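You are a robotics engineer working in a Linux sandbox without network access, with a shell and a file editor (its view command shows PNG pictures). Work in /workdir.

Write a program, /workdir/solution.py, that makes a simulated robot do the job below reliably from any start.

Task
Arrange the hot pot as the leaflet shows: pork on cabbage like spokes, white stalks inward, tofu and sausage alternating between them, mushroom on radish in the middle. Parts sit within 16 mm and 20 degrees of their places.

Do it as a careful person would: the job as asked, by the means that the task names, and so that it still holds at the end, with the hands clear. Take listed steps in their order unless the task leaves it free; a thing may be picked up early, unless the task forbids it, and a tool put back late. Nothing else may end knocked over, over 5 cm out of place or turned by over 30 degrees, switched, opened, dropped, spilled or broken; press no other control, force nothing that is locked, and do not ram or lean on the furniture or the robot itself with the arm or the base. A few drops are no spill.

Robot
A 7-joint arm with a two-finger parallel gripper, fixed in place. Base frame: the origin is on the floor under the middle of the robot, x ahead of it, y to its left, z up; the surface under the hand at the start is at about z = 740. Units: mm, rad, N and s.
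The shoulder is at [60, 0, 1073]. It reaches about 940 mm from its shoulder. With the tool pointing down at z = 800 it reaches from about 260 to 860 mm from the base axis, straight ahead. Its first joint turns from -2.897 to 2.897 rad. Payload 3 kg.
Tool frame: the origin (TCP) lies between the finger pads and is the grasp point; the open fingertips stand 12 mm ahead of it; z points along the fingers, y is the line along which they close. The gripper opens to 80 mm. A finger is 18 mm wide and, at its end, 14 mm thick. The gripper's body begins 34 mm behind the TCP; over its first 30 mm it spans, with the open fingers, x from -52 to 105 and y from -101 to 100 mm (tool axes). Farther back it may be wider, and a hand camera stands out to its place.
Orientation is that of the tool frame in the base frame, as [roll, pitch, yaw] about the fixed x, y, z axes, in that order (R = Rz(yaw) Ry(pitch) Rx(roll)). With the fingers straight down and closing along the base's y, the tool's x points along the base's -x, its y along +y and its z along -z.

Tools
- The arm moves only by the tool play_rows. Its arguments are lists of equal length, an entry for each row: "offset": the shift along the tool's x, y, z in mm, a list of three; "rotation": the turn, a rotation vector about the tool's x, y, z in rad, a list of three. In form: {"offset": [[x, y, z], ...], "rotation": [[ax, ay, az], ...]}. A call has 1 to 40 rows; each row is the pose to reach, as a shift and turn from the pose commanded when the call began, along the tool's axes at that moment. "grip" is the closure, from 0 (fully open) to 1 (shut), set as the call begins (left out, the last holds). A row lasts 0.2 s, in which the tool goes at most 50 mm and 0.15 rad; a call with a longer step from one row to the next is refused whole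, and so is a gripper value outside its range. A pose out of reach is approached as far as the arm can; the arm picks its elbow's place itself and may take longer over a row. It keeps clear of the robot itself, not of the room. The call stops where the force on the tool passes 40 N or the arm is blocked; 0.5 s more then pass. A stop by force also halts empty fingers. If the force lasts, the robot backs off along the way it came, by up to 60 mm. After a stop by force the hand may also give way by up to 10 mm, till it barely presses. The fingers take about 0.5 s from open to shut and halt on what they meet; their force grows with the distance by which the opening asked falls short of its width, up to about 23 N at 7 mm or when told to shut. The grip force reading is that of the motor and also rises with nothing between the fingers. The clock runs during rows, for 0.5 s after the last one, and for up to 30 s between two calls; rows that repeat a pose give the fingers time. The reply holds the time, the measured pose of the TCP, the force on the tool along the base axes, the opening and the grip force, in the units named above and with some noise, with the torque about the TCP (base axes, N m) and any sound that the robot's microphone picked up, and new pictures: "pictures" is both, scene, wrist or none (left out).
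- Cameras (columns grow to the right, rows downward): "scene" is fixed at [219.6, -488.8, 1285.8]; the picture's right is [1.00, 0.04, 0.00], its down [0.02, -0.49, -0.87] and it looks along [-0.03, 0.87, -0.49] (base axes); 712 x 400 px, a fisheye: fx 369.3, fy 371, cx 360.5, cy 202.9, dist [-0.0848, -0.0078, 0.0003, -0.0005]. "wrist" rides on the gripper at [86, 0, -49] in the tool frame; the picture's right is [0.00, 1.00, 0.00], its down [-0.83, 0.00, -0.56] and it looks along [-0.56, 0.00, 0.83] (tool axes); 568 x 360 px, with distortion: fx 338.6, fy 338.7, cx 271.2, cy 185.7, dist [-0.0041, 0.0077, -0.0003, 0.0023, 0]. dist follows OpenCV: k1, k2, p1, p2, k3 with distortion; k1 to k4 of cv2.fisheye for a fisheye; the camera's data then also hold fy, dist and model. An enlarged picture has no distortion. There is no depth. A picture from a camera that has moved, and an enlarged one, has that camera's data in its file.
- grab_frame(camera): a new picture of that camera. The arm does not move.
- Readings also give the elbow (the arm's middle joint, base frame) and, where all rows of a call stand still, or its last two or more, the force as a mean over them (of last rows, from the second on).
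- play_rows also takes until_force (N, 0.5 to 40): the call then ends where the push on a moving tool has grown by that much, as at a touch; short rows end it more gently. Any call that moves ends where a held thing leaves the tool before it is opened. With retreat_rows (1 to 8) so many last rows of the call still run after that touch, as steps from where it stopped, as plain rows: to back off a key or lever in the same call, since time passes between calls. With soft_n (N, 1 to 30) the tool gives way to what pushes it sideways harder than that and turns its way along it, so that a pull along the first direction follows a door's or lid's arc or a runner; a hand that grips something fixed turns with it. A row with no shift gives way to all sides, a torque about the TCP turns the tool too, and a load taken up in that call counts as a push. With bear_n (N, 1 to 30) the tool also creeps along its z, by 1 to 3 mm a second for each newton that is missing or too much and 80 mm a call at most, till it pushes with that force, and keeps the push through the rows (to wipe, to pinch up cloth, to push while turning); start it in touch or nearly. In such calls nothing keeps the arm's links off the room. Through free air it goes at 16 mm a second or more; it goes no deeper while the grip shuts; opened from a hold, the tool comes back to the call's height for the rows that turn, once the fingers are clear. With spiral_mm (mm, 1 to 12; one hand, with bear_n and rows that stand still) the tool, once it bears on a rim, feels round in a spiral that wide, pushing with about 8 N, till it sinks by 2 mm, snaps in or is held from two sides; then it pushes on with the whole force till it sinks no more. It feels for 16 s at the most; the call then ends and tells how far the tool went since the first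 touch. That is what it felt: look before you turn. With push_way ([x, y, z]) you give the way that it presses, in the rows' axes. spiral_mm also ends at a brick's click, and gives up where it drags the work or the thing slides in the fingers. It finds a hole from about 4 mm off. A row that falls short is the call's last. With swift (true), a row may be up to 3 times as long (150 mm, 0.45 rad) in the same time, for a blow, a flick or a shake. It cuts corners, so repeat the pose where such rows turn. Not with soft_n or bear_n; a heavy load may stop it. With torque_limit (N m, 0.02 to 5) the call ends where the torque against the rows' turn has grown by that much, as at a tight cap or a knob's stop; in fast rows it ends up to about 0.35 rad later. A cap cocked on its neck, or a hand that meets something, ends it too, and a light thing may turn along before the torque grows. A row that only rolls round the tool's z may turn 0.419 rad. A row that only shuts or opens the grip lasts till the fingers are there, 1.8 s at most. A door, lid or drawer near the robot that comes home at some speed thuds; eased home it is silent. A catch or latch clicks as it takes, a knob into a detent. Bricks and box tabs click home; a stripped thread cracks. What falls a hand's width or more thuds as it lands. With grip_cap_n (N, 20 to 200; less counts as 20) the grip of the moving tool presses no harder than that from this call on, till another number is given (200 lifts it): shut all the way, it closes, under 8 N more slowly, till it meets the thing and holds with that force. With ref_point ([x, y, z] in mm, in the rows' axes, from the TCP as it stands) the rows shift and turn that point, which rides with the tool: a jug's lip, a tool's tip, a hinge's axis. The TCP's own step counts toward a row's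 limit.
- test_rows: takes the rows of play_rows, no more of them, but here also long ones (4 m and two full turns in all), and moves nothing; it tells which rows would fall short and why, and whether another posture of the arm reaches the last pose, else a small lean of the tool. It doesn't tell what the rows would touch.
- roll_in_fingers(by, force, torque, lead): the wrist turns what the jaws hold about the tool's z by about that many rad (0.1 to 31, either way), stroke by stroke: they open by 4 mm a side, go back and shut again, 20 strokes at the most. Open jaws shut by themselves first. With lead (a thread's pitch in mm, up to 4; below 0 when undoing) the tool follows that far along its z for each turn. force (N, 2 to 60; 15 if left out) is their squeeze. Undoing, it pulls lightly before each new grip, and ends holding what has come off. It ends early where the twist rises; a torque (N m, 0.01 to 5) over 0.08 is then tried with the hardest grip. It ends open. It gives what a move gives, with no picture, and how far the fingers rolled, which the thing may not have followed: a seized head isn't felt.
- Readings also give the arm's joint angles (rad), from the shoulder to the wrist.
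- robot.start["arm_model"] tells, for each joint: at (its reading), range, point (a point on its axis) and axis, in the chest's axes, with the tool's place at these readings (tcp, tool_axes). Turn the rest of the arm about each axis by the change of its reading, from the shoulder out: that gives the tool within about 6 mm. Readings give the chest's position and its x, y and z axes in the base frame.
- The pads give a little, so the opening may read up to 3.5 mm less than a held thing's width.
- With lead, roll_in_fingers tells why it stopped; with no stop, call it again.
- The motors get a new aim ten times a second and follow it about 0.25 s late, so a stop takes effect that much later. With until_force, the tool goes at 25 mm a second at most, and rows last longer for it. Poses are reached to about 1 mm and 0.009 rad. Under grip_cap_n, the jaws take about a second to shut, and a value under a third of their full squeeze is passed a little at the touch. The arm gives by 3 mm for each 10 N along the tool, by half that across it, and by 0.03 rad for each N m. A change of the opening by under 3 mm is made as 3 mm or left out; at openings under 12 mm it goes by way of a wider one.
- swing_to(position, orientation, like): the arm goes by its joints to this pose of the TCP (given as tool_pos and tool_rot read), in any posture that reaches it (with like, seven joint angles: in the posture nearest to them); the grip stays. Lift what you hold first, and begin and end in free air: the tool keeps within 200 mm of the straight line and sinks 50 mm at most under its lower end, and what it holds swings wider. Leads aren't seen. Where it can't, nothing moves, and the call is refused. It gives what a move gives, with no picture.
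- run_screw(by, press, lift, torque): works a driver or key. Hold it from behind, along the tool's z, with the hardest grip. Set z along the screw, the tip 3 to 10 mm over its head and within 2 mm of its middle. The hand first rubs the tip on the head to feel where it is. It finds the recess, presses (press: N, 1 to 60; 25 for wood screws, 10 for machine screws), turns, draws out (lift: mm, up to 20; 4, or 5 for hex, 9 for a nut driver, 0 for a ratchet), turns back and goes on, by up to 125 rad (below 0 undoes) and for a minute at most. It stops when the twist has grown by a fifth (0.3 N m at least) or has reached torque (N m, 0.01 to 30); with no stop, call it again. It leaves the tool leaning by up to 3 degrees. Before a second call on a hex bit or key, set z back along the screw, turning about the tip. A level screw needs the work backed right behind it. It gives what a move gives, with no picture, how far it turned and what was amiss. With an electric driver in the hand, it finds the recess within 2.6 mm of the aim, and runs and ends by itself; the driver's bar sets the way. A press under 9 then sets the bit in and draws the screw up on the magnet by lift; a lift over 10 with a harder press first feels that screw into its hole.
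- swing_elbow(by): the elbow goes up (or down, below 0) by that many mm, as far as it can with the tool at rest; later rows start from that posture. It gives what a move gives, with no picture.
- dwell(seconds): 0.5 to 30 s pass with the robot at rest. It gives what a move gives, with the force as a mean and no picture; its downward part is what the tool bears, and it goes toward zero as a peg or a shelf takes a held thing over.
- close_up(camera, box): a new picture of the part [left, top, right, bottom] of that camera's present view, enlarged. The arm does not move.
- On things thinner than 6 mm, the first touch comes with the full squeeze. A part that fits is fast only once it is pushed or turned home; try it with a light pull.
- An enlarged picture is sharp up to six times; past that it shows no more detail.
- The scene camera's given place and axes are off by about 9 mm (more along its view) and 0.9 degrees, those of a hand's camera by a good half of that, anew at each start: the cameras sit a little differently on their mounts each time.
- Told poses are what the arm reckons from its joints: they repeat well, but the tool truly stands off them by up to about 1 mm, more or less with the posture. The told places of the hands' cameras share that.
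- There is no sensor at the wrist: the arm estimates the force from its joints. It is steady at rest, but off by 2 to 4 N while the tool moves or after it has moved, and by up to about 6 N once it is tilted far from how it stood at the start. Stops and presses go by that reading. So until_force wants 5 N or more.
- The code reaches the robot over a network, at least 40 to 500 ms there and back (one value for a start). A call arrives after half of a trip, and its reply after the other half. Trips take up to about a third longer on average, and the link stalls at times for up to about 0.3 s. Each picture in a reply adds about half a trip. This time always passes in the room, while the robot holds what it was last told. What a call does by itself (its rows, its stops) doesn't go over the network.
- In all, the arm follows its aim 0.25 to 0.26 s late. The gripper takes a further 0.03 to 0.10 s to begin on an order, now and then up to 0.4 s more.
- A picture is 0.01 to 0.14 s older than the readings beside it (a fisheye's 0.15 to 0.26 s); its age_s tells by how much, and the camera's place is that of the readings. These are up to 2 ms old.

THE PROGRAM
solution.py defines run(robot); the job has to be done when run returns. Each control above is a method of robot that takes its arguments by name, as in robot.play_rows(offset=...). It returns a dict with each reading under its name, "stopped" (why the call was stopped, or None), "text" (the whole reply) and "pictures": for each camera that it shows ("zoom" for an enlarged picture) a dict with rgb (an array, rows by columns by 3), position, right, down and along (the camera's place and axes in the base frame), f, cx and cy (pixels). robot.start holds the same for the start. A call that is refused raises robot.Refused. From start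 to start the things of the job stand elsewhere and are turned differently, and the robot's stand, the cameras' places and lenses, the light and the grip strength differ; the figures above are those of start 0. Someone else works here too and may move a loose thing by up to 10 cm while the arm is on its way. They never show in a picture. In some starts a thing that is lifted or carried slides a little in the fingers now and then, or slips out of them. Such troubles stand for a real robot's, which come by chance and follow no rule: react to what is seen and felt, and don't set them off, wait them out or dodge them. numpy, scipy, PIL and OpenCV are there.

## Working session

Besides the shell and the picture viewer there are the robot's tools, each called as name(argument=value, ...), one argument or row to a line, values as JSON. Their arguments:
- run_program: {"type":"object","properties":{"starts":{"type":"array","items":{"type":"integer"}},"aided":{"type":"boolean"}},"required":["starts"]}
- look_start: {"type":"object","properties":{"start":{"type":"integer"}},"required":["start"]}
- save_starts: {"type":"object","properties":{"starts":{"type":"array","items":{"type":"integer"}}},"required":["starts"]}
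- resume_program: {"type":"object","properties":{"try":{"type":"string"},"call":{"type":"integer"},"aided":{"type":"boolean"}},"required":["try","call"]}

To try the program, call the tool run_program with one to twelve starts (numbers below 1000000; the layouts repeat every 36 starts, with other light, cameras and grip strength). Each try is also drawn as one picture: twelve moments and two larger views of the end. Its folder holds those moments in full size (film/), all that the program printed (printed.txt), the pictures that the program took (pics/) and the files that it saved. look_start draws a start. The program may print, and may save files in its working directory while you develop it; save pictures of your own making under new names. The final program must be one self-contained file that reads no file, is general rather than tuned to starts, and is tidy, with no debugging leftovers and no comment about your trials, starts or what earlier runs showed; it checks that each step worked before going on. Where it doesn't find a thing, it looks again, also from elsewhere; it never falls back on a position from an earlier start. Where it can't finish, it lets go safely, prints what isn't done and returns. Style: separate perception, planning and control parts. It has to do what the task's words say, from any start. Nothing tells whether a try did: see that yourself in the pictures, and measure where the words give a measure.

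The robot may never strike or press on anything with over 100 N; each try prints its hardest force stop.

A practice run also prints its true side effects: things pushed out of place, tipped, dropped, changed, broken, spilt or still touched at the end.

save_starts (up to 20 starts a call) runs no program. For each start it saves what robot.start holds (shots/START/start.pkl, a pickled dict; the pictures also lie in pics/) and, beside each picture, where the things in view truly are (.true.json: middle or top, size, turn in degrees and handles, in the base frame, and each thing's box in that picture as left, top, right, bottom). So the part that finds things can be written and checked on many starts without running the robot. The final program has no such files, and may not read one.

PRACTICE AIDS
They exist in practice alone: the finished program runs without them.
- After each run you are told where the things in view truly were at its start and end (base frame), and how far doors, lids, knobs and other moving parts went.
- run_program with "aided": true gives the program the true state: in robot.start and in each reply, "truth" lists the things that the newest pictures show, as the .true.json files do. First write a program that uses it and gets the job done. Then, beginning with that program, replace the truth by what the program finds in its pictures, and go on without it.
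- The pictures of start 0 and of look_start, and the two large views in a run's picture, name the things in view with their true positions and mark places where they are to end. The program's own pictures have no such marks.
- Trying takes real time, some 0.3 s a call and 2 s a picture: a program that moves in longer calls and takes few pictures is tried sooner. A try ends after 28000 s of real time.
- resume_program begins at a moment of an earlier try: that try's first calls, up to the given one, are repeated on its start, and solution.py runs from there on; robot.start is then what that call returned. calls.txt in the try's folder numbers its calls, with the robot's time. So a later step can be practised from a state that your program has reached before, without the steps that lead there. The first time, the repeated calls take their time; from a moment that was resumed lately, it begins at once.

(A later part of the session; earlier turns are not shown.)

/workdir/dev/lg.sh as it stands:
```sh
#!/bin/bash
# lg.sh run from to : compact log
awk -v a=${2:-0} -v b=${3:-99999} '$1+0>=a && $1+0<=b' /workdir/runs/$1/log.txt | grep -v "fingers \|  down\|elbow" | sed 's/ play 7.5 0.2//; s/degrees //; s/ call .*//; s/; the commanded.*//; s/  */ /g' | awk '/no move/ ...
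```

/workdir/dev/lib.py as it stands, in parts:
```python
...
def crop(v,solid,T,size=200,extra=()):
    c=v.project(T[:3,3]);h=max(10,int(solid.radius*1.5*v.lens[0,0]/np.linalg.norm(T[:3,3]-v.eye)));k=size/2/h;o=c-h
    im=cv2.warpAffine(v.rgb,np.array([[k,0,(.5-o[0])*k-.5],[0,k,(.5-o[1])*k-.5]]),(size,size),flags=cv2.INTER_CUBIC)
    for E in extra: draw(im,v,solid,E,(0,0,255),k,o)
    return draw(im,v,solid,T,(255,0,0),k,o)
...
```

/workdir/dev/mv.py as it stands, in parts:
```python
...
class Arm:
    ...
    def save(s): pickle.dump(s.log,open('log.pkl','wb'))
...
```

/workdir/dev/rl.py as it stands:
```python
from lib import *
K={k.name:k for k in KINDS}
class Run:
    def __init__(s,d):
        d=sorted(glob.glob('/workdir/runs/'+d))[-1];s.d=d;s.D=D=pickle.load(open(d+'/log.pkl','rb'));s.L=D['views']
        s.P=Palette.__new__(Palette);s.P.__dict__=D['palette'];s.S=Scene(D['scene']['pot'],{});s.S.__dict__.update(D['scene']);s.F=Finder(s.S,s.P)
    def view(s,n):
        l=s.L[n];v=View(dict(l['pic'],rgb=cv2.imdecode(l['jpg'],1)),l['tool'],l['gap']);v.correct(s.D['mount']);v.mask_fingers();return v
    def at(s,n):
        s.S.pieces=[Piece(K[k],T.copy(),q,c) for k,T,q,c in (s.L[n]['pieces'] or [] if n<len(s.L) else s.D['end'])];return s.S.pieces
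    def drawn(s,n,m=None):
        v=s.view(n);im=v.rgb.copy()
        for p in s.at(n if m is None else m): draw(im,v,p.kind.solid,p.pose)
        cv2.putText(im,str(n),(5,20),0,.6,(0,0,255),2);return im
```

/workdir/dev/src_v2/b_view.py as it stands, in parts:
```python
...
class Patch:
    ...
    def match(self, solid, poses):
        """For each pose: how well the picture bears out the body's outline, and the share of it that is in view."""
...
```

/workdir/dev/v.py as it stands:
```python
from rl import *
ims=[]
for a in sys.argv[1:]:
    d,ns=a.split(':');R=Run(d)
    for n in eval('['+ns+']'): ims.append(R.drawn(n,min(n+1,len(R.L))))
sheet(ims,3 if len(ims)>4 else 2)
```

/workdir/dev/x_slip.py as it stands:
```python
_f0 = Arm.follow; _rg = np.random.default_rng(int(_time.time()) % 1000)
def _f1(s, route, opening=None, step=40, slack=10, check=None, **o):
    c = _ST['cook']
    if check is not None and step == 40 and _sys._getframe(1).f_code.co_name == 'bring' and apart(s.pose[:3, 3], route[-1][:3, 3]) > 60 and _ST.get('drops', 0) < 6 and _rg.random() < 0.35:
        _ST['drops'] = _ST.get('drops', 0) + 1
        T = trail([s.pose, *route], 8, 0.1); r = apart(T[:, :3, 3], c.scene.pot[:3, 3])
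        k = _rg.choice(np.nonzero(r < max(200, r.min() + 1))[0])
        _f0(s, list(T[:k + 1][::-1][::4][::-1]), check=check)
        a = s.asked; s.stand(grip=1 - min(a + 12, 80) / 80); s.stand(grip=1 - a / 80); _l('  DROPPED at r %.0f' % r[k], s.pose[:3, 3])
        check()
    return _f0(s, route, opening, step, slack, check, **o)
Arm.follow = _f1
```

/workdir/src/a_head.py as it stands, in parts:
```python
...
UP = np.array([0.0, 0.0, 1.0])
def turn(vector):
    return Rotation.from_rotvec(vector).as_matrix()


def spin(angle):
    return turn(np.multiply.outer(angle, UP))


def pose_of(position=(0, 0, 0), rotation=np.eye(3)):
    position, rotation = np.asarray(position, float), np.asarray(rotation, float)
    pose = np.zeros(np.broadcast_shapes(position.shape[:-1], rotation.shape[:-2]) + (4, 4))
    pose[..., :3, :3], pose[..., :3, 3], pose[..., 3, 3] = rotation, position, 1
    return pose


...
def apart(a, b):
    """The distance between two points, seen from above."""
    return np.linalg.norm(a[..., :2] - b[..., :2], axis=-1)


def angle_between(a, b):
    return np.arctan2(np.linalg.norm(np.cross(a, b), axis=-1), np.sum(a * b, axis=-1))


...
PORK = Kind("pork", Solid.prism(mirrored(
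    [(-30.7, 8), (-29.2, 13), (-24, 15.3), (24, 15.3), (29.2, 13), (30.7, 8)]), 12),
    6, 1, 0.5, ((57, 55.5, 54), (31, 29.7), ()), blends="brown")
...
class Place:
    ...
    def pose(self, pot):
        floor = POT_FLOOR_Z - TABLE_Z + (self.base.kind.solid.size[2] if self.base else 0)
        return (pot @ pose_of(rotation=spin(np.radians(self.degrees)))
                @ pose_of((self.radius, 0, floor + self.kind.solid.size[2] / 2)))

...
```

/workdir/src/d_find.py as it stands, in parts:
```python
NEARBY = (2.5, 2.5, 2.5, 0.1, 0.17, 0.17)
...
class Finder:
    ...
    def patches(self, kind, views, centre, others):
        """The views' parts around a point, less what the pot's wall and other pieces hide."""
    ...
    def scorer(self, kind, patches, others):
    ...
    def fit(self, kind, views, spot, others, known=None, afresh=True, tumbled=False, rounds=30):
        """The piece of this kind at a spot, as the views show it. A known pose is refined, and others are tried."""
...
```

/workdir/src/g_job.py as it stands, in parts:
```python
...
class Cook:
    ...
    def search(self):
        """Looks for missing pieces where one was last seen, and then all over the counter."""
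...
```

```bash
cd /workdir
cat > dev/g2.py <<'E'
import glob,re,collections,numpy as np
for d in sorted(glob.glob('runs/01[4-9]*')):
    try: L=open(d+'/log.txt').read().split('\n')
    except: continue
    out=collections.defaultdict(list); kind=None
    for l in L:
        m=re.search(r'\*(\w\w\w)\(',l)
        if m: kind=m.group(1)
        m=re.search(r'move.* g \[ *([-\d.]+)',l)
        if m: x=round(float(m.group(1))/9)*9
        m=re.search(r'fingers ([\d.]+) -> ([\d.]+) ([\d.]+)N',l)
        if m and kind=='cab':
            a,g,f=map(float,m.groups())
            if a<39: out[x].append('%.1f:%.0f'%(g-a,f))
    print(d[5:],' | '.join('x%d '%k+' '.join(v[:4]) for k,v in sorted(out.items())))
E
python3 dev/g2.py; W=170 dev/lg.sh 019_start10 0 1500 | grep -v "look \[.*\] \*[a-z]*([^)]*)d[0-9]$" | head -120
```

```text
014_start1 x-9 2.0:10 | x0 2.0:9 2.2:11 2.0:10 2.0:10 | x9 2.2:10
014_start19 x0 2.0:11 2.2:11 2.2:11 2.2:10
014_start2 x0 2.6:7 2.6:6 2.8:8 2.4:8 | x9 2.8:6
014_start6 x-9 1.6:6 | x0 2.4:9 2.4:9 2.2:9 2.2:8 | x9 2.7:11
014_start7 x0 2.0:10 2.0:11 2.2:11 2.0:11 | x9 2.1:14
014_start8 x-9 1.6:10 | x0 1.8:13 1.4:9 1.5:15 1.8:12
015_start3 
015_start8 
016_start0 x-18 1.7:5 | x0 2.4:8 2.5:8 2.6:9 2.4:8 | x9 3.0:11
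016_start4 x-9 2.0:5 | x0 2.8:7 2.8:6 2.8:6 2.8:6 | x9 3.3:8
016_start5 x0 2.3:10 2.3:9 2.0:8 2.2:10 | x18 2.3:11 2.6:11
016_start6 x-9 1.8:6 1.7:8 | x0 2.5:9 2.2:11 2.2:9 2.4:9 | x9 2.7:12 2.5:11 | x18 2.5:11
017_start4 x-9 2.0:5 | x0 3.1:6 | x9 2.9:8
018_start6 x0 2.5:9 | x18 2.5:10
019_start10 x-9 1.5:7 1.5:7 | x0 2.2:11 1.7:11 -0.2:0 0.2:0
019_start11 x-9 -0.3:0 0.3:0 1.4:7 | x0 1.9:11 1.9:12 1.9:14 1.4:10 | x9 2.3:14
019_start12 x-18 1.7:6 1.4:6 1.4:5 1.7:6 | x-9 1.7:7 2.1:7 1.7:6 1.7:7 | x0 2.4:9 2.4:9 2.4:9 2.1:9 | x18 2.6:9
019_start9 x-18 1.0:9 1.6:7 1.3:7 1.0:10 | x-9 1.6:10 1.6:10 | x0 1.8:14 1.8:14 1.8:14 1.8:14 | x9 2.1:15 1.8:15 | x18 -1.1:6
 48.7 bearings [1.9 3.5 5.1] [-0.3 -0.5 0.2] [419.5 289. ] -44.9 cab(107,475,760 y35 t0 q1.00) cab(178,575,760 y114 t0 q1.00) cab(238,492,760 y43 t0 q0.99) cab(166,696,75
 48.7 FILL radish in the middle try 0
 87.0 move g [-4.3 -1.8 7.7] op 72 lean 8/14 tw 2.0/1.8 to [419.5 289.1 756.5] r 643
 129.9 FILL cabbage at 0 try 0
 138.6 move g [0. 0. 7.] op 58 lean 0/0 tw -1.3/-2.1 to [481.1 227.5 755. ] r 522
 180.0 FILL cabbage at 300 try 0
 194.5 move g [0. 0. 7.] op 58 lean 0/0 tw -1.9/-0.0 to [397.1 204.9 755. ] r 411
 229.4 FILL cabbage at 60 try 0
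 240.3 move g [0. 0. 7.] op 58 lean 0/0 tw -0.2/-1.1 to [503.5 311.6 755. ] r 586
 264.8 look [33, 34] *cab(158,534,760 y-62 t0 q0.57)d44
 264.8 FILL cabbage at 60 try 1
 279.5 look [35, 36] *cab(105,475,760 y37 t0 q1.05)d1 ~cab(10,527,760 y-81 t0 q1.01)d3
 279.5 move g [0. 0. 7.] op 58 lean 0/0 tw -1.6/-1.1 to [503.5 311.6 755. ] r 477
 316.7 FILL cabbage at 240 try 0
 331.2 move g [0. 0. 7.] op 58 lean 0/0 tw -0.7/-1.3 to [335.5 266.4 755. ] r 529
 350.6 DROPPED at r 121 [298.4 294.9 833.7]
 351.5 IN HAND 44 None 0.0
 352.8 SETBACK check_load the cabbage has slipped out
 361.3 look [45, 46] *cab(328,294,754 y-145 t0 q1.01)d29
 361.3 FILL cabbage at 240 try 1
 372.9 move g [-9. 0. 7.] op 58 lean 0/0 tw -1.0/-1.3 to [335.5 266.4 755. ] r 406
 408.4 FILL cabbage at 120 try 0
   nomove x1
 426.8 FILL cabbage at 120 try 1
 436.6 look [55, 56] *cab(168,515,760 y114 t0 q1.07)d21
 436.6 move g [0. 0. 7.] op 58 lean 0/0 tw -0.2/-0.2 to [441.9 373.1 755. ] r 526
 475.7 FILL cabbage at 180 try 0
 490.1 move g [-9. 0. 9.] op 58 lean 15/0 tw 0.2/-2.4 to [358.5 349.8 755.1] r 710
 539.8 FILL sausage at 210 try 0
 550.8 move g [-0.2 0.3 9.5] op 48 lean 8/10 tw 1.6/-0.3 to [324.5 314.3 757.4] r 638
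 580.8 DROPPED at r 165 [581.6 260.7 834.6]
 581.7 IN HAND 70 None 0.1
 583.1 SETBACK check_load the sausage has slipped out
 589.8 look [71, 72] *sau(590,276,757 y-107 t96 q0.62)d18
 589.8 FILL sausage at 210 try 1
 601.9 move g [-0.3 -4. 9.5] op 48 lean 8/9 tw -1.8/-0.4 to [324.5 314. 757.4] r 737
 633.2 DROPPED at r 141 [558.5 264. 979.3]
 634.0 IN HAND 76 None 0.0
 635.2 SETBACK check_load the sausage has slipped out
 641.6 look [77, 78] *sau(521,270,756 y-158 t0 q0.98)d37
 655.7 FILL sausage at 210 try 2
 663.3 move g [ 0. 4.6 11.2] op 41 lean 15/15 tw 0.6/-0.5 to [322.8 315.6 757.8] r 535
 704.7 FILL sausage at 90 try 0
 716.1 move g [-0.3 0.2 9.5] op 48 lean 8/9 tw 0.1/0.9 to [489. 358.1 757.2] r 767
 764.3 FILL sausage at 330 try 0
 772.1 move g [ 0.6 -2.1 13.4] op 48 lean 30/50 tw 1.6/0.6 to [444.8 186. 759.6] r 606
 800.3 DROPPED at r 8 [426.8 288.1 834.4]
 801.2 IN HAND 94 None 0.0
 802.5 SETBACK check_load the sausage has slipped out
 810.1 look [95, 96] *sau(408,298,774 y10 t0 q0.85)d16
 810.1 FILL sausage at 330 try 1
 818.9 move g [0. 0.3 9.5] op 48 lean 8/9 tw -1.3/-1.0 to [444.5 194.2 757.3] r 459
 854.3 FILL tofu at 150 try 0
 865.1 move g [ 0. 0.3 10.5] op 47 lean 8/9 tw 0.2/1.8 to [393.9 384.8 759.4] r 473
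 908.0 FILL tofu at 270 try 0
 920.4 move g [ 0.3 -0. 10.5] op 47 lean 8/9 tw 0.4/0.9 to [349.6 218.7 759.4] r 612
 955.6 FILL tofu at 30 try 0
 966.9 move g [ 0. 5.2 12.9] op 47 lean 2/24 tw 1.9/-1.6 to [522. 259.9 761.2] r 636
1009.1 FILL mushroom in the middle try 0
1029.5 move g [0. 0. 5.8] op 60 lean 9/0 tw -1.0/-1.6 to [419.7 289.3 774.2] r 677
1065.2 FILL pork at 180 try 0
1075.6 move g [-18. 0. 9.] op 46 lean 0/2 tw 1.0/0.7 to [361.6 346.8 770.1] r 529
1099.3 DROPPED at r 125 [441.5 165.6 834.9]
1100.2 IN HAND 130 None 0.0
1101.3 SETBACK check_load the pork has slipped out
1108.1 look [131, 132] *por(430,181,772 y145 t51 q0.67)d18 ~mus(420,291,773 y49 t0 q0.42)d3
1108.1 FILL pork at 180 try 1
   nomove x2
1121.1 LOOSEN por(430,181,772 y145 t52 q0.68) 1
1121.1 CLEAR sau(444,193,756 y157 t0 q0.94)
   nomove x1
1137.5 LOOSEN por(430,181,771 y146 t52 q0.69) 0
1137.5 FILL pork at 180 try 2
1155.5 move g [0. 0. 9.] op 77 lean 0/1 tw -1.6/-0.9 to [359.7 348.5 769.4] r 581
1179.9 DROPPED at r 27 [428.9 313.6 836. ]
1180.7 IN HAND 140 None 0.1
1182.1 SETBACK check_load the pork has slipped out
1188.8 look [141, 142] *por(437,326,761 y-12 t94 q0.64)d18
1188.8 FILL pork at 180 try 3
   nomove x2
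1202.6 LOOSEN por(436,326,761 y168 t93 q0.62) 1
1202.6 CLEAR mus(420,291,773 y49 t0 q0.42)
1216.5 move ASIDE g [0. 0. 5.8] op 60 lean 7/0 tw -0.3/-2.1 to [600.8 17.7 762.5] r 460
1258.1 FILL mushroom in the middle try 1
1265.8 move g [0. 0. 5.8] op 60 lean 0/0 tw -1.9/-0.2 to [419.7 289.3 774.2] r 543
1303.1 FILL pork at 180 try 4
1314.8 look [157, 158] ~por(765,-19,755 y-98 t16 q0.78)d3 *por(705,33,758 y-126 t0 q0.92)d2
1314.8 move g [0. 2. 9.] op 77 lean 0/1 tw 1.7/-0.9 to [359.8 348.4 769.4] r 647
1352.2 FILL pork at 120 try 0
1364.8 move g [-9.6 0. 10.7] op 46 lean 15/10 tw 2.0/-0.2 to [441.6 370.6 772.1] r 534
1404.2 FILL pork at 240 try 0
   nomove x1
1426.2 FILL pork at 240 try 1
1435.3 move g [-0. -3.2 8.9] op 77 lean 14/26 tw 2.2/0.3 to [338.2 267. 770.5] r 708
1481.1 FILL pork at 60 try 0
   nomove x2
1490.7 LOOSEN por(437,327,762 y-14 t96 q0.82) 1
1490.7 CLEAR mus(419,290,773 y82 t0 q0.59)
```

```bash
cd /workdir; W=170 dev/lg.sh 019_start10 1500 3300 | grep -v "look \[.*\] \*[a-z]*([^)]*)d[0-9]$" | grep -v "move g\|FILL mush" | cut -c1-150 | head -90; cat runs/019_start10/printed.txt | sort | uniq -c
```

```text
1507.0 move ASIDE g [0. 0. 5.8] op 60 lean 0/0 tw -0.3/-1.8 to [612.2 -16.3 762.5] r 462
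1589.3 FILL pork at 60 try 1
1615.6 STOPPED stopped in row 1: the held thing left the tool
1648.8 FILL pork at 300 try 0
   nomove x2
1656.5 LOOSEN por(430,181,772 y144 t52 q0.70) 1
1656.5 CLEAR sau(444,193,756 y157 t0 q0.94)
   nomove x1
1675.2 LOOSEN por(430,181,772 y144 t50 q0.68) 0
1675.2 SEARCH ['pork']
1693.0 look [202, 203] -tof(394,386,758 y105 t0 q0.69)
1725.6 look [204, 205]
1763.2 look [206, 207] +tof(394,385,758 y14 t0 q0.68)
1795.3 look [208, 209]
1822.9 look [210, 211]
1844.3 look [212, 213]
1873.3 look [214, 215]
1908.4 look [216, 217]
1934.0 look [218, 219]
1961.8 look [220, 221]
1987.2 look [222, 223]
2049.3 bearings [1.9 3.4 5.1] [-0.4 -0.4 0.1] [419.6 288.8] -45.0 cab(507,311,754 y15 t0 q0.98) cab(442,373,754 y76 t0 q0.98) cab(481,228,754 y-43 t0 
2049.3 FILL pork at 300 try 1
2049.3 CLEAR por(431,181,772 y145 t50 q0.56)
   nomove x1
2072.9 LOOSEN por(430,181,771 y145 t49 q0.67) 1
2072.9 CLEAR sau(444,193,756 y157 t0 q0.94)
   nomove x1
2089.7 LOOSEN por(430,181,772 y146 t50 q0.65) 0
2089.7 FILL pork at 300 try 2
2089.7 CLEAR por(430,181,772 y146 t50 q0.65)
   nomove x1
2106.8 LOOSEN por(430,181,772 y145 t50 q0.65) 1
2106.8 CLEAR sau(444,193,756 y157 t0 q0.94)
   nomove x1
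2123.0 LOOSEN por(430,181,772 y145 t47 q0.67) 0
2123.0 FILL pork at 300 try 3
2123.0 CLEAR por(430,181,772 y145 t47 q0.67)
   nomove x1
2141.8 LOOSEN por(430,181,772 y145 t50 q0.66) 1
2141.8 CLEAR sau(444,193,756 y157 t0 q0.94)
   nomove x1
2160.1 LOOSEN por(430,181,772 y145 t50 q0.69) 0
2160.1 FILL pork at 300 try 4
2160.1 CLEAR por(430,181,772 y145 t50 q0.69)
   nomove x1
2177.8 LOOSEN por(430,181,772 y145 t50 q0.67) 1
2177.8 CLEAR sau(444,193,756 y157 t0 q0.94)
   nomove x1
2194.9 LOOSEN por(430,181,772 y144 t50 q0.68) 0
2194.9 FILL pork at 300 try 5
2194.9 CLEAR por(430,181,772 y144 t50 q0.68)
   nomove x1
2212.7 LOOSEN por(431,181,771 y146 t49 q0.65) 1
2212.7 CLEAR sau(444,193,756 y157 t0 q0.94)
   nomove x1
2229.8 LOOSEN por(430,182,771 y146 t51 q0.64) 0
2229.8 FILL pork at 300 try 6
2229.8 CLEAR por(430,182,771 y146 t51 q0.64)
   nomove x1
2248.2 LOOSEN por(430,181,772 y145 t51 q0.66) 1
2248.2 CLEAR sau(444,193,756 y157 t0 q0.94)
   nomove x1
2261.9 LOOSEN por(430,181,771 y145 t51 q0.64) 0
2261.9 FILL pork at 300 try 7
2261.9 CLEAR por(430,181,771 y145 t51 q0.64)
   nomove x1
2276.0 LOOSEN por(430,181,772 y145 t49 q0.67) 1
2276.0 CLEAR sau(444,193,756 y157 t0 q0.94)
   nomove x1
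2293.7 LOOSEN por(430,181,772 y145 t46 q0.70) 0
2293.7 FILL pork at 300 try 8
2293.7 CLEAR por(430,181,772 y145 t46 q0.70)
   nomove x1
2311.0 LOOSEN por(430,181,772 y145 t50 q0.64) 1
2311.0 CLEAR sau(444,193,756 y157 t0 q0.94)
   nomove x1
2328.0 LOOSEN por(430,181,772 y146 t51 q0.63) 0
2328.0 FILL pork at 300 try 9
2328.0 CLEAR por(430,181,772 y146 t51 q0.63)
   nomove x1
2346.3 LOOSEN por(430,181,772 y145 t50 q0.66) 1
2346.3 CLEAR sau(444,193,756 y157 t0 q0.94)
   nomove x1
2364.8 LOOSEN por(430,181,772 y145 t49 q0.68) 0
2364.8 FILL pork at 300 try 10
2364.8 CLEAR por(430,181,772 y145 t49 q0.68)
   nomove x1
2382.3 LOOSEN por(430,181,772 y145 t51 q0.68) 1
2382.3 CLEAR sau(444,193,756 y157 t0 q0.94)
      1 Not done: radish in the middle, mushroom in the middle, pork at 120 degrees, pork at 300 degrees, pork at 0 degrees.
      1 Trying again: the cabbage has slipped out.
      1 Trying again: the fingers closed on no cabbage.
      2 Trying again: the pork has slipped out.
      3 Trying again: the sausage has slipped out.
```

```bash
cd /workdir; python3 - <<'E'
from PIL import Image
ims=[Image.open('runs/019_start%d/film.png'%k).crop((644,600,1280,1000)) for k in (10,11,12)]
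W=Image.new('RGB',(1272,800))
for i,m in enumerate(ims): W.paste(m,((i%2)*636,(i//2)*400))
W.save('dev/m.png')
E
```

```text
(no output)
```

View /workdir/dev/m.png

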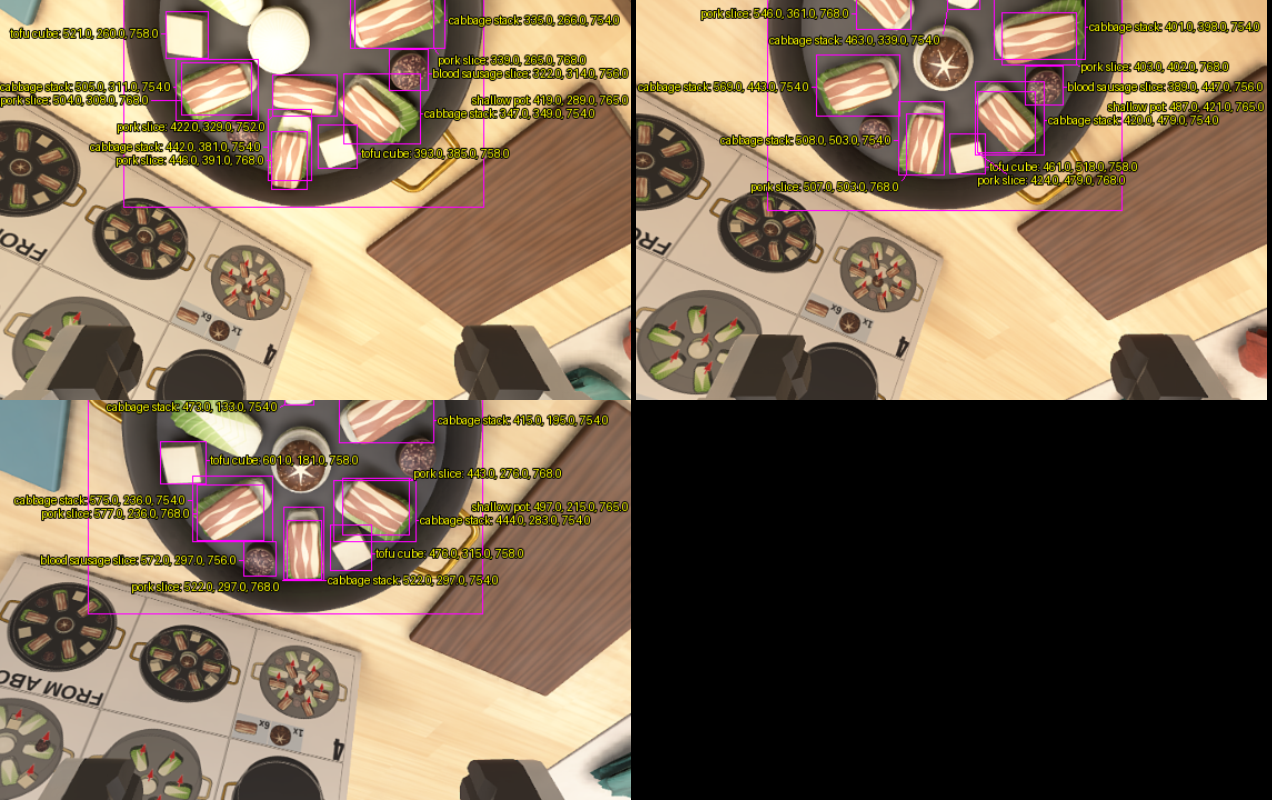

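```bash
cd /workdir; grep -n "DROPPED" runs/019_start11/log.txt runs/019_start12/log.txt | cut -c1-100; W=140 dev/lg.sh 019_start11 0 9999 | grep "tof(49\|tof(48\|DRAW\|drag\|LOOSEN\|CLEAR\|SETBACK\|FILL tofu" | head -50
```

```text
runs/019_start11/log.txt:7: 120.4   DROPPED at r 197 [408.3 601.  834.7]
runs/019_start11/log.txt:33: 271.0   DROPPED at r 188 [300.1 453.6 835.3]
runs/019_start11/log.txt:86: 570.0   DROPPED at r 86 [421.  476.9 835.1]
runs/019_start11/log.txt:120: 791.1   DROPPED at r 110 [504.  313.1 835.1]
runs/019_start11/log.txt:388:1889.8   DROPPED at r 180 [306.9 452.4 834.6]
runs/019_start12/log.txt:7: 122.0   DROPPED at r 196 [463.2 408.6 834.7]
runs/019_start12/log.txt:33: 284.8   DROPPED at r 192 [311.2 259.8 834.1]
runs/019_start12/log.txt:88: 616.5   DROPPED at r 86 [444.  282.5 836. ]
runs/019_start12/log.txt:125: 857.8   DROPPED at r 117 [613.8 194.8 835.3]
runs/019_start12/log.txt:170:1118.4   DROPPED at r 53 [544.  242.1 835.5]
runs/019_start12/log.txt:333:2237.7   DROPPED at r 125 [519.7  92.7 835. ]
 122.4 SETBACK check_load the radish has slipped out
 273.3 SETBACK check_load the cabbage has slipped out
 572.2 SETBACK check_load the cabbage has slipped out
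 748.0 FILL tofu at 150 try 0
 793.3 SETBACK check_load the tofu has slipped out
 799.9 look [95, 96] *tof(491,307,771 y102 t62 q1.03)d17
 799.9 FILL tofu at 150 try 1
 815.4 look [97, 98] *tof(490,306,772 y104 t63 q1.05)d1
 815.4 LOOSEN tof(490,306,772 y104 t63 q1.05) 1
 815.4 CLEAR sau(511,323,756 y170 t0 q0.95)
 833.7 look [99, 100] *tof(490,306,772 y-76 t64 q1.03)d0
 833.7 LOOSEN tof(490,306,772 y-76 t64 q1.03) 0
 833.7 FILL tofu at 150 try 2
 895.3 FILL tofu at 270 try 0
 907.8 look [107, 108] *tof(490,306,772 y-21 t61 q1.03)d0
 907.8 LOOSEN tof(490,306,772 y-21 t61 q1.03) 1
 907.8 CLEAR sau(511,323,756 y170 t0 q0.95)
 931.5 look [109, 110] *tof(490,306,772 y-76 t63 q1.07)d0
 931.5 LOOSEN tof(490,306,772 y-76 t63 q1.07) 0
 931.5 FILL tofu at 270 try 1
 985.8 FILL tofu at 30 try 0
 995.7 look [117, 118] *tof(490,306,772 y-76 t64 q1.03)d0
 995.7 LOOSEN tof(490,306,772 y-76 t64 q1.03) 1
 995.7 CLEAR sau(511,323,756 y170 t0 q0.95)
1018.8 look [119, 120] *tof(491,306,772 y-76 t64 q1.03)d0
1018.8 LOOSEN tof(491,306,772 y-76 t64 q1.03) 0
1018.8 FILL tofu at 30 try 1
1038.4 look [121, 122] *tof(490,306,771 y-26 t63 q1.02)d0
1038.4 LOOSEN tof(490,306,771 y-26 t63 q1.02) 1
1038.4 CLEAR sau(511,323,756 y170 t0 q0.95)
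1062.1 look [123, 124] *tof(490,306,772 y-25 t64 q1.07)d1
1062.1 LOOSEN tof(490,306,772 y-25 t64 q1.07) 0
1062.1 FILL tofu at 30 try 2
1082.5 look [125, 126] *tof(490,306,772 y-25 t63 q1.08)d0
1082.5 LOOSEN tof(490,306,772 y-25 t63 q1.08) 1
1082.5 CLEAR sau(511,323,756 y170 t0 q0.95)
1105.4 look [127, 128] *tof(491,306,772 y-25 t63 q1.07)d1
1105.4 LOOSEN tof(491,306,772 y-25 t63 q1.07) 0
1105.4 FILL tofu at 30 try 3
1125.6 look [129, 130] *tof(491,306,772 y104 t63 q1.07)d0
1125.6 LOOSEN tof(491,306,772 y104 t63 q1.07) 1
1125.6 CLEAR sau(511,323,756 y170 t0 q0.95)
1148.1 look [131, 132] *tof(490,306,772 y-77 t63 q1.05)d0
1148.1 LOOSEN tof(490,306,772 y-77 t63 q1.05) 0
1148.1 FILL tofu at 30 try 4
1168.7 look [133, 134] *tof(490,306,772 y-77 t63 q1.03)d0
1168.7 LOOSEN tof(490,306,772 y-77 t63 q1.03) 1
1168.7 CLEAR sau(511,323,756 y170 t0 q0.95)
1191.8 look [135, 136] *tof(490,306,772 y-77 t63 q1.04)d0
1191.8 LOOSEN tof(490,306,772 y-77 t63 q1.04) 0
```

```bash
cd /workdir; W=140 dev/lg.sh 019_start12 0 9999 | grep "DRAW\|drag\|LOOSEN\|CLEAR\|SETBACK\|FILL pork at 0\|ASIDE" | tail -75 | head -56
```

```text
 124.5 SETBACK check_load the radish has slipped out
 287.4 SETBACK check_load the cabbage has slipped out
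 334.4 SETBACK check_load the cabbage has slipped out
 619.0 SETBACK check_load the cabbage has slipped out
 860.0 SETBACK check_load the tofu has slipped out
 882.7 LOOSEN tof(607,193,758 y120 t0 q0.63) 1
 882.7 CLEAR cab(582,236,754 y14 t0 q0.96)
 909.9 LOOSEN cab(582,237,754 y13 t0 q1.01) 0
 939.7 drag [ -7.5 -13. 0. ] [ -7.5 -13. 0. ] [ -7.2 -13. -0.5] F [0.0, -1.0, 5.5]
 941.5 DRAW True cab(582,237,754 y13 t0 q1.01) [ -7.5 -13. 0. ]
 963.0 move ASIDE g [-9. 0. 7.] op 58 lean 0/0 tw -0.9/-2.0 to [244.5 482.8 761. ] r 552
1066.5 LOOSEN tof(606,191,758 y27 t0 q0.69) 1
1066.5 CLEAR cab(577,231,754 y18 t0 q0.98)
1093.5 move ASIDE g [-18. 0. 7.] op 58 lean 0/0 tw -0.9/-2.0 to [244.5 482.8 761. ] r 548
1120.9 SETBACK check_load the cabbage has slipped out
1143.6 CLEAR tof(606,191,758 y27 t0 q0.69)
1160.4 LOOSEN tof(606,191,758 y28 t0 q0.64) 1
1160.4 CLEAR cab(558,153,754 y-47 t0 q0.95)
1182.1 LOOSEN cab(558,153,754 y-46 t0 q0.99) 0
1209.2 drag [-7.5 13. 0. ] [-7.5 13. 0. ] [-7.1 12.8 -0.4] F [-0.5, -1.5, 4.5]
1211.0 DRAW True cab(558,153,754 y-46 t0 q0.99) [-7.5 13. 0. ]
1371.1 LOOSEN cab(565,244,754 y14 t0 q0.94) 1
1408.8 drag [ 0. 30. 0.] [ 0. 20. 0.] [ 0.3 17.4 -0.5] F [-1.2, -0.7, 2.8]
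1410.3 DRAW True sau(570,283,756 y135 t0 q0.93) [ 0. 30. 0.]
1507.8 LOOSEN tof(606,192,758 y117 t0 q0.71) 1
1546.3 drag [-7.5 13. 0. ] [-7.5 13. 0. ] [-7.3 12.1 -0.2] F [-2.0, -1.7, 5.4]
1548.0 DRAW True cab(574,235,754 y10 t0 q1.01) [-7.5 13. 0. ]
1583.7 LOOSEN cab(566,248,754 y10 t0 q0.93) 1
1622.7 drag [-13. 7.5 0. ] [-13. 7.5 0. ] [-12. 7.9 -0.5] F [0.6, -3.0, 7.4]
1624.5 DRAW True cab(522,299,754 y74 t0 q0.95) [-13. 7.5 0. ]
1632.1 CLEAR cab(566,248,754 y10 t0 q0.93)
1642.7 move ASIDE g [-18. 0. 7.] op 58 lean 0/0 tw -1.1/-2.0 to [244.5 482.8 761. ] r 547
1804.0 LOOSEN tof(606,192,758 y117 t0 q0.68) 1
1843.4 drag [ -7.5 -13. 0. ] [ -7.5 -13. 0. ] [ -7.2 -11.7 -0.2] F [0.5, -1.9, 4.2]
1844.9 DRAW True tof(606,192,758 y117 t0 q0.68) [ -7.5 -13. 0. ]
2240.1 SETBACK check_load the pork has slipped out
2397.2 CLEAR por(513,100,765 y10 t21 q0.57)
2405.6 move ASIDE g [-0. -0.3 9. ] op 46 lean 22/3 tw -0.8/-1.8 to [649.1 -37.6 760.7] r 471
2428.5 SETBACK check_load the pork has slipped out
2591.0 CLEAR por(520,88,769 y-172 t15 q0.52)
3102.5 SETBACK check_load the pork has slipped out
3355.0 SETBACK follow the hand ended 98 mm short (None)
3867.5 SETBACK check_load the pork has slipped out
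3925.0 FILL pork at 0 try 0
3969.6 FILL pork at 0 try 1
4053.1 FILL pork at 0 try 2
4241.9 FILL pork at 0 try 3
4272.7 FILL pork at 0 try 4
4312.2 CLEAR por(522,92,772 y27 t36 q0.50)
4335.8 move ASIDE g [0. 0. 9.] op 46 lean 9/0 tw -0.8/-1.7 to [658.7 -94.5 759. ] r 468
4413.8 FILL pork at 0 try 5
```

```bash
cd /workdir; W=190 dev/lg.sh 019_start12 2200 2700 | cut -c1-170; python3 - <<'E'
import sys; sys.path.insert(0,'dev')
from rl import *
R=Run('019_start12')
for n in range(len(R.L)):
    l=R.L[n]
    t=[t for t in (l['truth'] or []) if 'pork' in t['name'] and apart(np.array(t['middle']),np.array([518,93,0]))<30]
    if t and n%25==0: print(n,l['by'],{k:v for k,v in t[0].items() if k not in('box','name','size')})
E
```

```text
2203.7 look [222, 223] *por(522,297,768 y76 t0 q0.89)d1
2203.7 FILL pork at 240 try 0
2217.5 look [224, 225] *por(743,-1,758 y-171 t0 q0.97)d0
2217.5 move g [0. 0. 9.] op 77 lean 0/0 tw 0.9/0.5 to [415.7 196.1 769. ] r 683
2237.7 DROPPED at r 125 [519.7 92.7 835. ]
2238.6 IN HAND 227 None 0.0
2240.1 SETBACK check_load the pork has slipped out
2251.2 look [228, 229] ~sau(523,128,756 y90 t0 q0.88)d8 -por(520,93,753 y-173 t0 q0.97)
2251.2 SEARCH ['pork']
2284.5 look [230, 231] ~mus(499,218,773 y86 t0 q0.46)d3 -tof(601,181,758 y-105 t0 q0.73)
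2321.6 look [232, 233] +tof(600,182,758 y74 t0 q0.59)
2349.8 look [234, 235]
2380.0 look [236, 237] +por(513,100,765 y10 t21 q0.57)
2397.2 FILL sausage at 330 try 1
2397.2 CLEAR por(513,100,765 y10 t21 q0.57)
2405.6 look [238, 239] *por(521,89,766 y-167 t29 q0.63)d13
2405.6 move ASIDE g [-0. -0.3 9. ] op 46 lean 22/3 tw -0.8/-1.8 to [649.1 -37.6 760.7] r 471
2427.0 IN HAND 241 None 0.1
2428.5 SETBACK check_load the pork has slipped out
2436.2 look [242, 243] -por(526,60,757 y-167 t29 q0.63)
2454.9 SEARCH ['pork']
2462.8 look [244, 245] ~cab(412,199,754 y-173 t0 q0.75)d4 +por(517,94,768 y-169 t25 q0.64) -mus(497,217,773 y111 t0 q0.53)
2491.7 look [246, 247]
2522.2 look [248, 249] +por(520,88,769 y-172 t15 q0.52) +mus(497,218,773 y-68 t0 q0.54) -por(517,94,768 y-169 t25 q0.64)
2591.0 bearings [ 0.4 -3.4 6.3] [-0.1 -0.2 -0.1] [497.6 215.6] -46.6 cab(577,236,756 y7 t5 q0.97) cab(472,132,754 y-107 t0 q0.76) cab(444,283,754 y136 t0 q0.88) cab(557,1
2591.0 FILL sausage at 330 try 2
2591.0 CLEAR por(520,88,769 y-172 t15 q0.52)
2620.6 look [261, 262] -por(520,88,769 y-172 t15 q0.52)
2642.1 SEARCH ['pork']
2650.0 look [263, 264] ~tof(602,185,765 y-15 t48 q0.57)d8 +por(520,88,769 y-169 t23 q0.52) -mus(497,218,773 y-68 t0 q0.54)
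2675.5 look [265, 266] +mus(497,217,773 y1 t0 q0.52) -por(520,88,769 y-169 t23 q0.52)Traceback (most recent call last):
  File "<stdin>", line 6, in <module>
KeyError: 'middle'
```

```bash
cd /workdir; python3 - <<'E'
import sys; sys.path.insert(0,'dev')
from rl import *
R=Run('019_start12')
print(R.L[228]['truth'][1])
E
python3 dev/v.py 019_start12:228,229,238,239,240,261
```

```text
{'name': 'cabbage stack', 'centre': [522.0, 297.0, 754.0], 'size': [78.0, 42.0, 16.0], 'yaw': 73.0, 'tilt': 0, 'foot_top_z': [746.0, 762.0]}
```

View /workdir/dev/m.png

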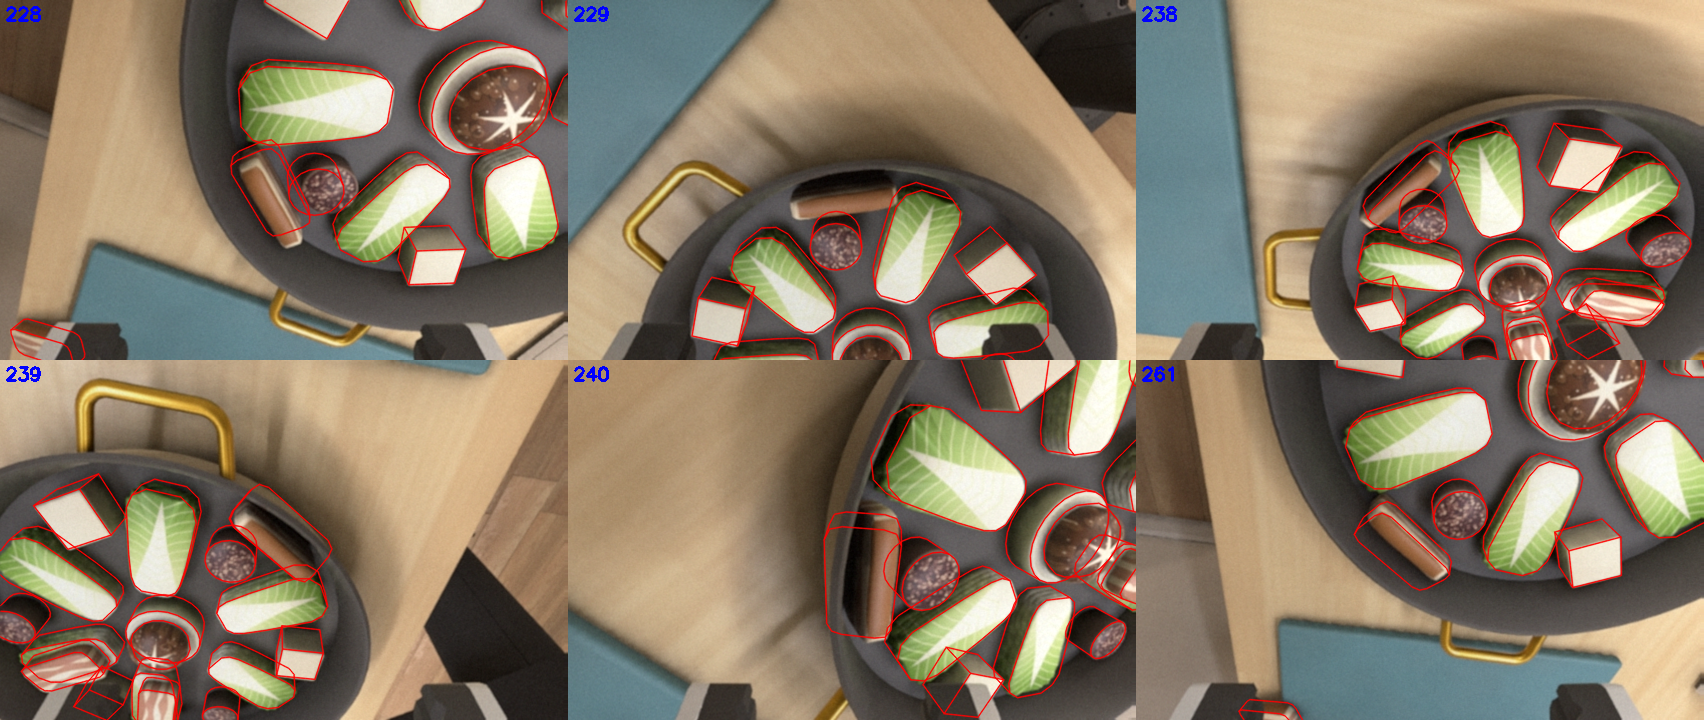

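```bash
cd /workdir; for d in 014_start1 014_start7 016_start0 019_start9 019_start10 019_start11 019_start12 020_start9 022_start9; do echo $d $(stat -c %y runs/$d/solution.py | cut -c12-19) $(stat -c %y runs/$d/log.txt | cut -c12-19) $(tail -1 runs/$d/log.txt | cut -c1-25) $(wc -l < runs/$d/calls.txt); done; ls -la --time-style=full-iso dev/x_slip.py dev/src_v2 | cut -c30-80 | head -5; nproc
```

```text
014_start1 02:46:44 03:12:58 1192.5 END cpu 252 cab(33 688
014_start7 02:46:44 03:10:19 1061.8 END cpu 209 cab(49 606
016_start0 03:43:27 05:17:20 3589.3 END cpu 971 cab(60 1783
019_start9 07:05:07 07:55:34 2703.1 END cpu 806 cab(43 1360
019_start10 07:05:05 09:09:14 5496.3 END cpu 2624 cab(5 2326
019_start11 07:05:07 08:10:56 3079.3 END cpu 1583 cab(4 1175
019_start12 07:05:07 08:34:25 4481.8 END cpu 1890 cab(5 1737
020_start9 09:18:32 09:27:19 397.5 END cpu 64 cab(279 298
022_start9 09:38:36 09:41:43 147.8 END cpu 46 cab(148 82
 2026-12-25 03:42:53.271584927 +0000 dev/x_slip.py



6 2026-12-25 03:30:41.008615350 +0000 .
2
```

```bash
cd /workdir; awk '$1>3280 && $1<3400' runs/019_start12/log.txt | cut -c1-220; awk '$2>3335 && $2<3358' runs/019_start12/calls.txt | head; cat > dev/q7.py <<'E'
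from rl import *
R=Run('019_start12')
for ns in ([228,229],[238,239],[261,262]):
    ps=R.at(ns[0]); others=[p for p in ps if apart(p.centre,np.array([518,93,0]))>20]
    vs=[R.view(n) for n in ns]; spot=np.array([518,93,762.])
    t=[t for t in R.L[ns[0]]['truth'] if 'pork' in t['name'] and apart(np.array(t['centre']),spot)<20]; print(t)
    pa=R.F.patches(PORK,vs,spot,others); sc=R.F.scorer(PORK,pa,others)
    for flip in (1,-1):
        T=pose_of(spot,spin(np.radians(10))@turn([flip*np.pi/2,0,0]))
        T,v=R.F.search(sc,T,NEARBY,2*np.pi,200,30); print(T[:3,3],np.degrees(angle_between(T[:3,2],UP)),v,[p.match(PORK.solid,T[None]) for p in pa])
    f=R.F.fit(PORK,vs,spot,others,tumbled=True); print('fit',f.centre,np.degrees(f.tilt),f.quality,sc(f.pose[None]))
E
export OMP_NUM_THREADS=1; python3 dev/q7.py
```

```text
3295.8   look [319, 320] +por(515,100,763 y7 t16 q0.54)
3355.0 SETBACK follow the hand ended 98 mm short (None)
3358.7   elbow [1.169, -0.244, -0.67, 2.257, -0.178, 1.08, -0.644]
1375 3335.5 s play_rows
1376 3340.4 s play_rows
1377 3342.6 s play_rows
1378 3343.6 s play_rows
1379 3345.1 s play_rows
1380 3346.0 s play_rows
1381 3349.0 s play_rows
1382 3349.9 s play_rows
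1383 3352.9 s play_rows
1384 3353.8 s play_rows
[{'name': 'pork slice', 'centre': [518.0, 94.0, 762.0], 'size': [62.0, 33.0, 12.0], 'yaw': -172.0, 'tilt': 90, 'foot_top_z': [744.0, 780.0]}]
[518.67  92.1  763.54] 83.97887296089489 0.7183854435301782 [(array([0.78]), array([1.])), (array([0.65]), array([1.]))]
[518.7   92.1  763.57] 97.01720940958032 0.7222799087334427 [(array([0.8]), array([1.])), (array([0.64]), array([1.]))]
fit [519.59  85.41 771.34] 2.520479655758265 0.4426102493348019 [0.73]
[{'name': 'pork slice', 'centre': [518.0, 94.0, 762.0], 'size': [62.0, 33.0, 12.0], 'yaw': -172.0, 'tilt': 90, 'foot_top_z': [744.0, 780.0]}]
[517.72  94.27 761.76] 89.28960687919775 0.8571872425941005 [(array([0.57]), array([0.84])), (array([0.59]), array([0.8]))]
[517.87  99.72 763.3 ] 68.2602720912098 0.7621198649955864 [(array([0.79]), array([1.])), (array([0.74]), array([1.]))]
fit [518.07  94.35 761.65] 91.05004917392382 0.7337423909841085 [0.59]
[{'name': 'pork slice', 'centre': [518.0, 94.0, 762.0], 'size': [62.0, 33.0, 12.0], 'yaw': -172.0, 'tilt': 90, 'foot_top_z': [744.0, 780.0]}]
[518.53  91.91 764.07] 81.14504141571881 0.6776937047696904 [(array([0.78]), array([1.])), (array([0.58]), array([0.87]))]
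[518.41  91.92 764.31] 98.9420687988939 0.6784233571393226 [(array([0.78]), array([1.])), (array([0.59]), array([0.87]))]
fit [518.1   93.15 767.55] 51.11087716408433 0.38126266689530763 [0.65]
```

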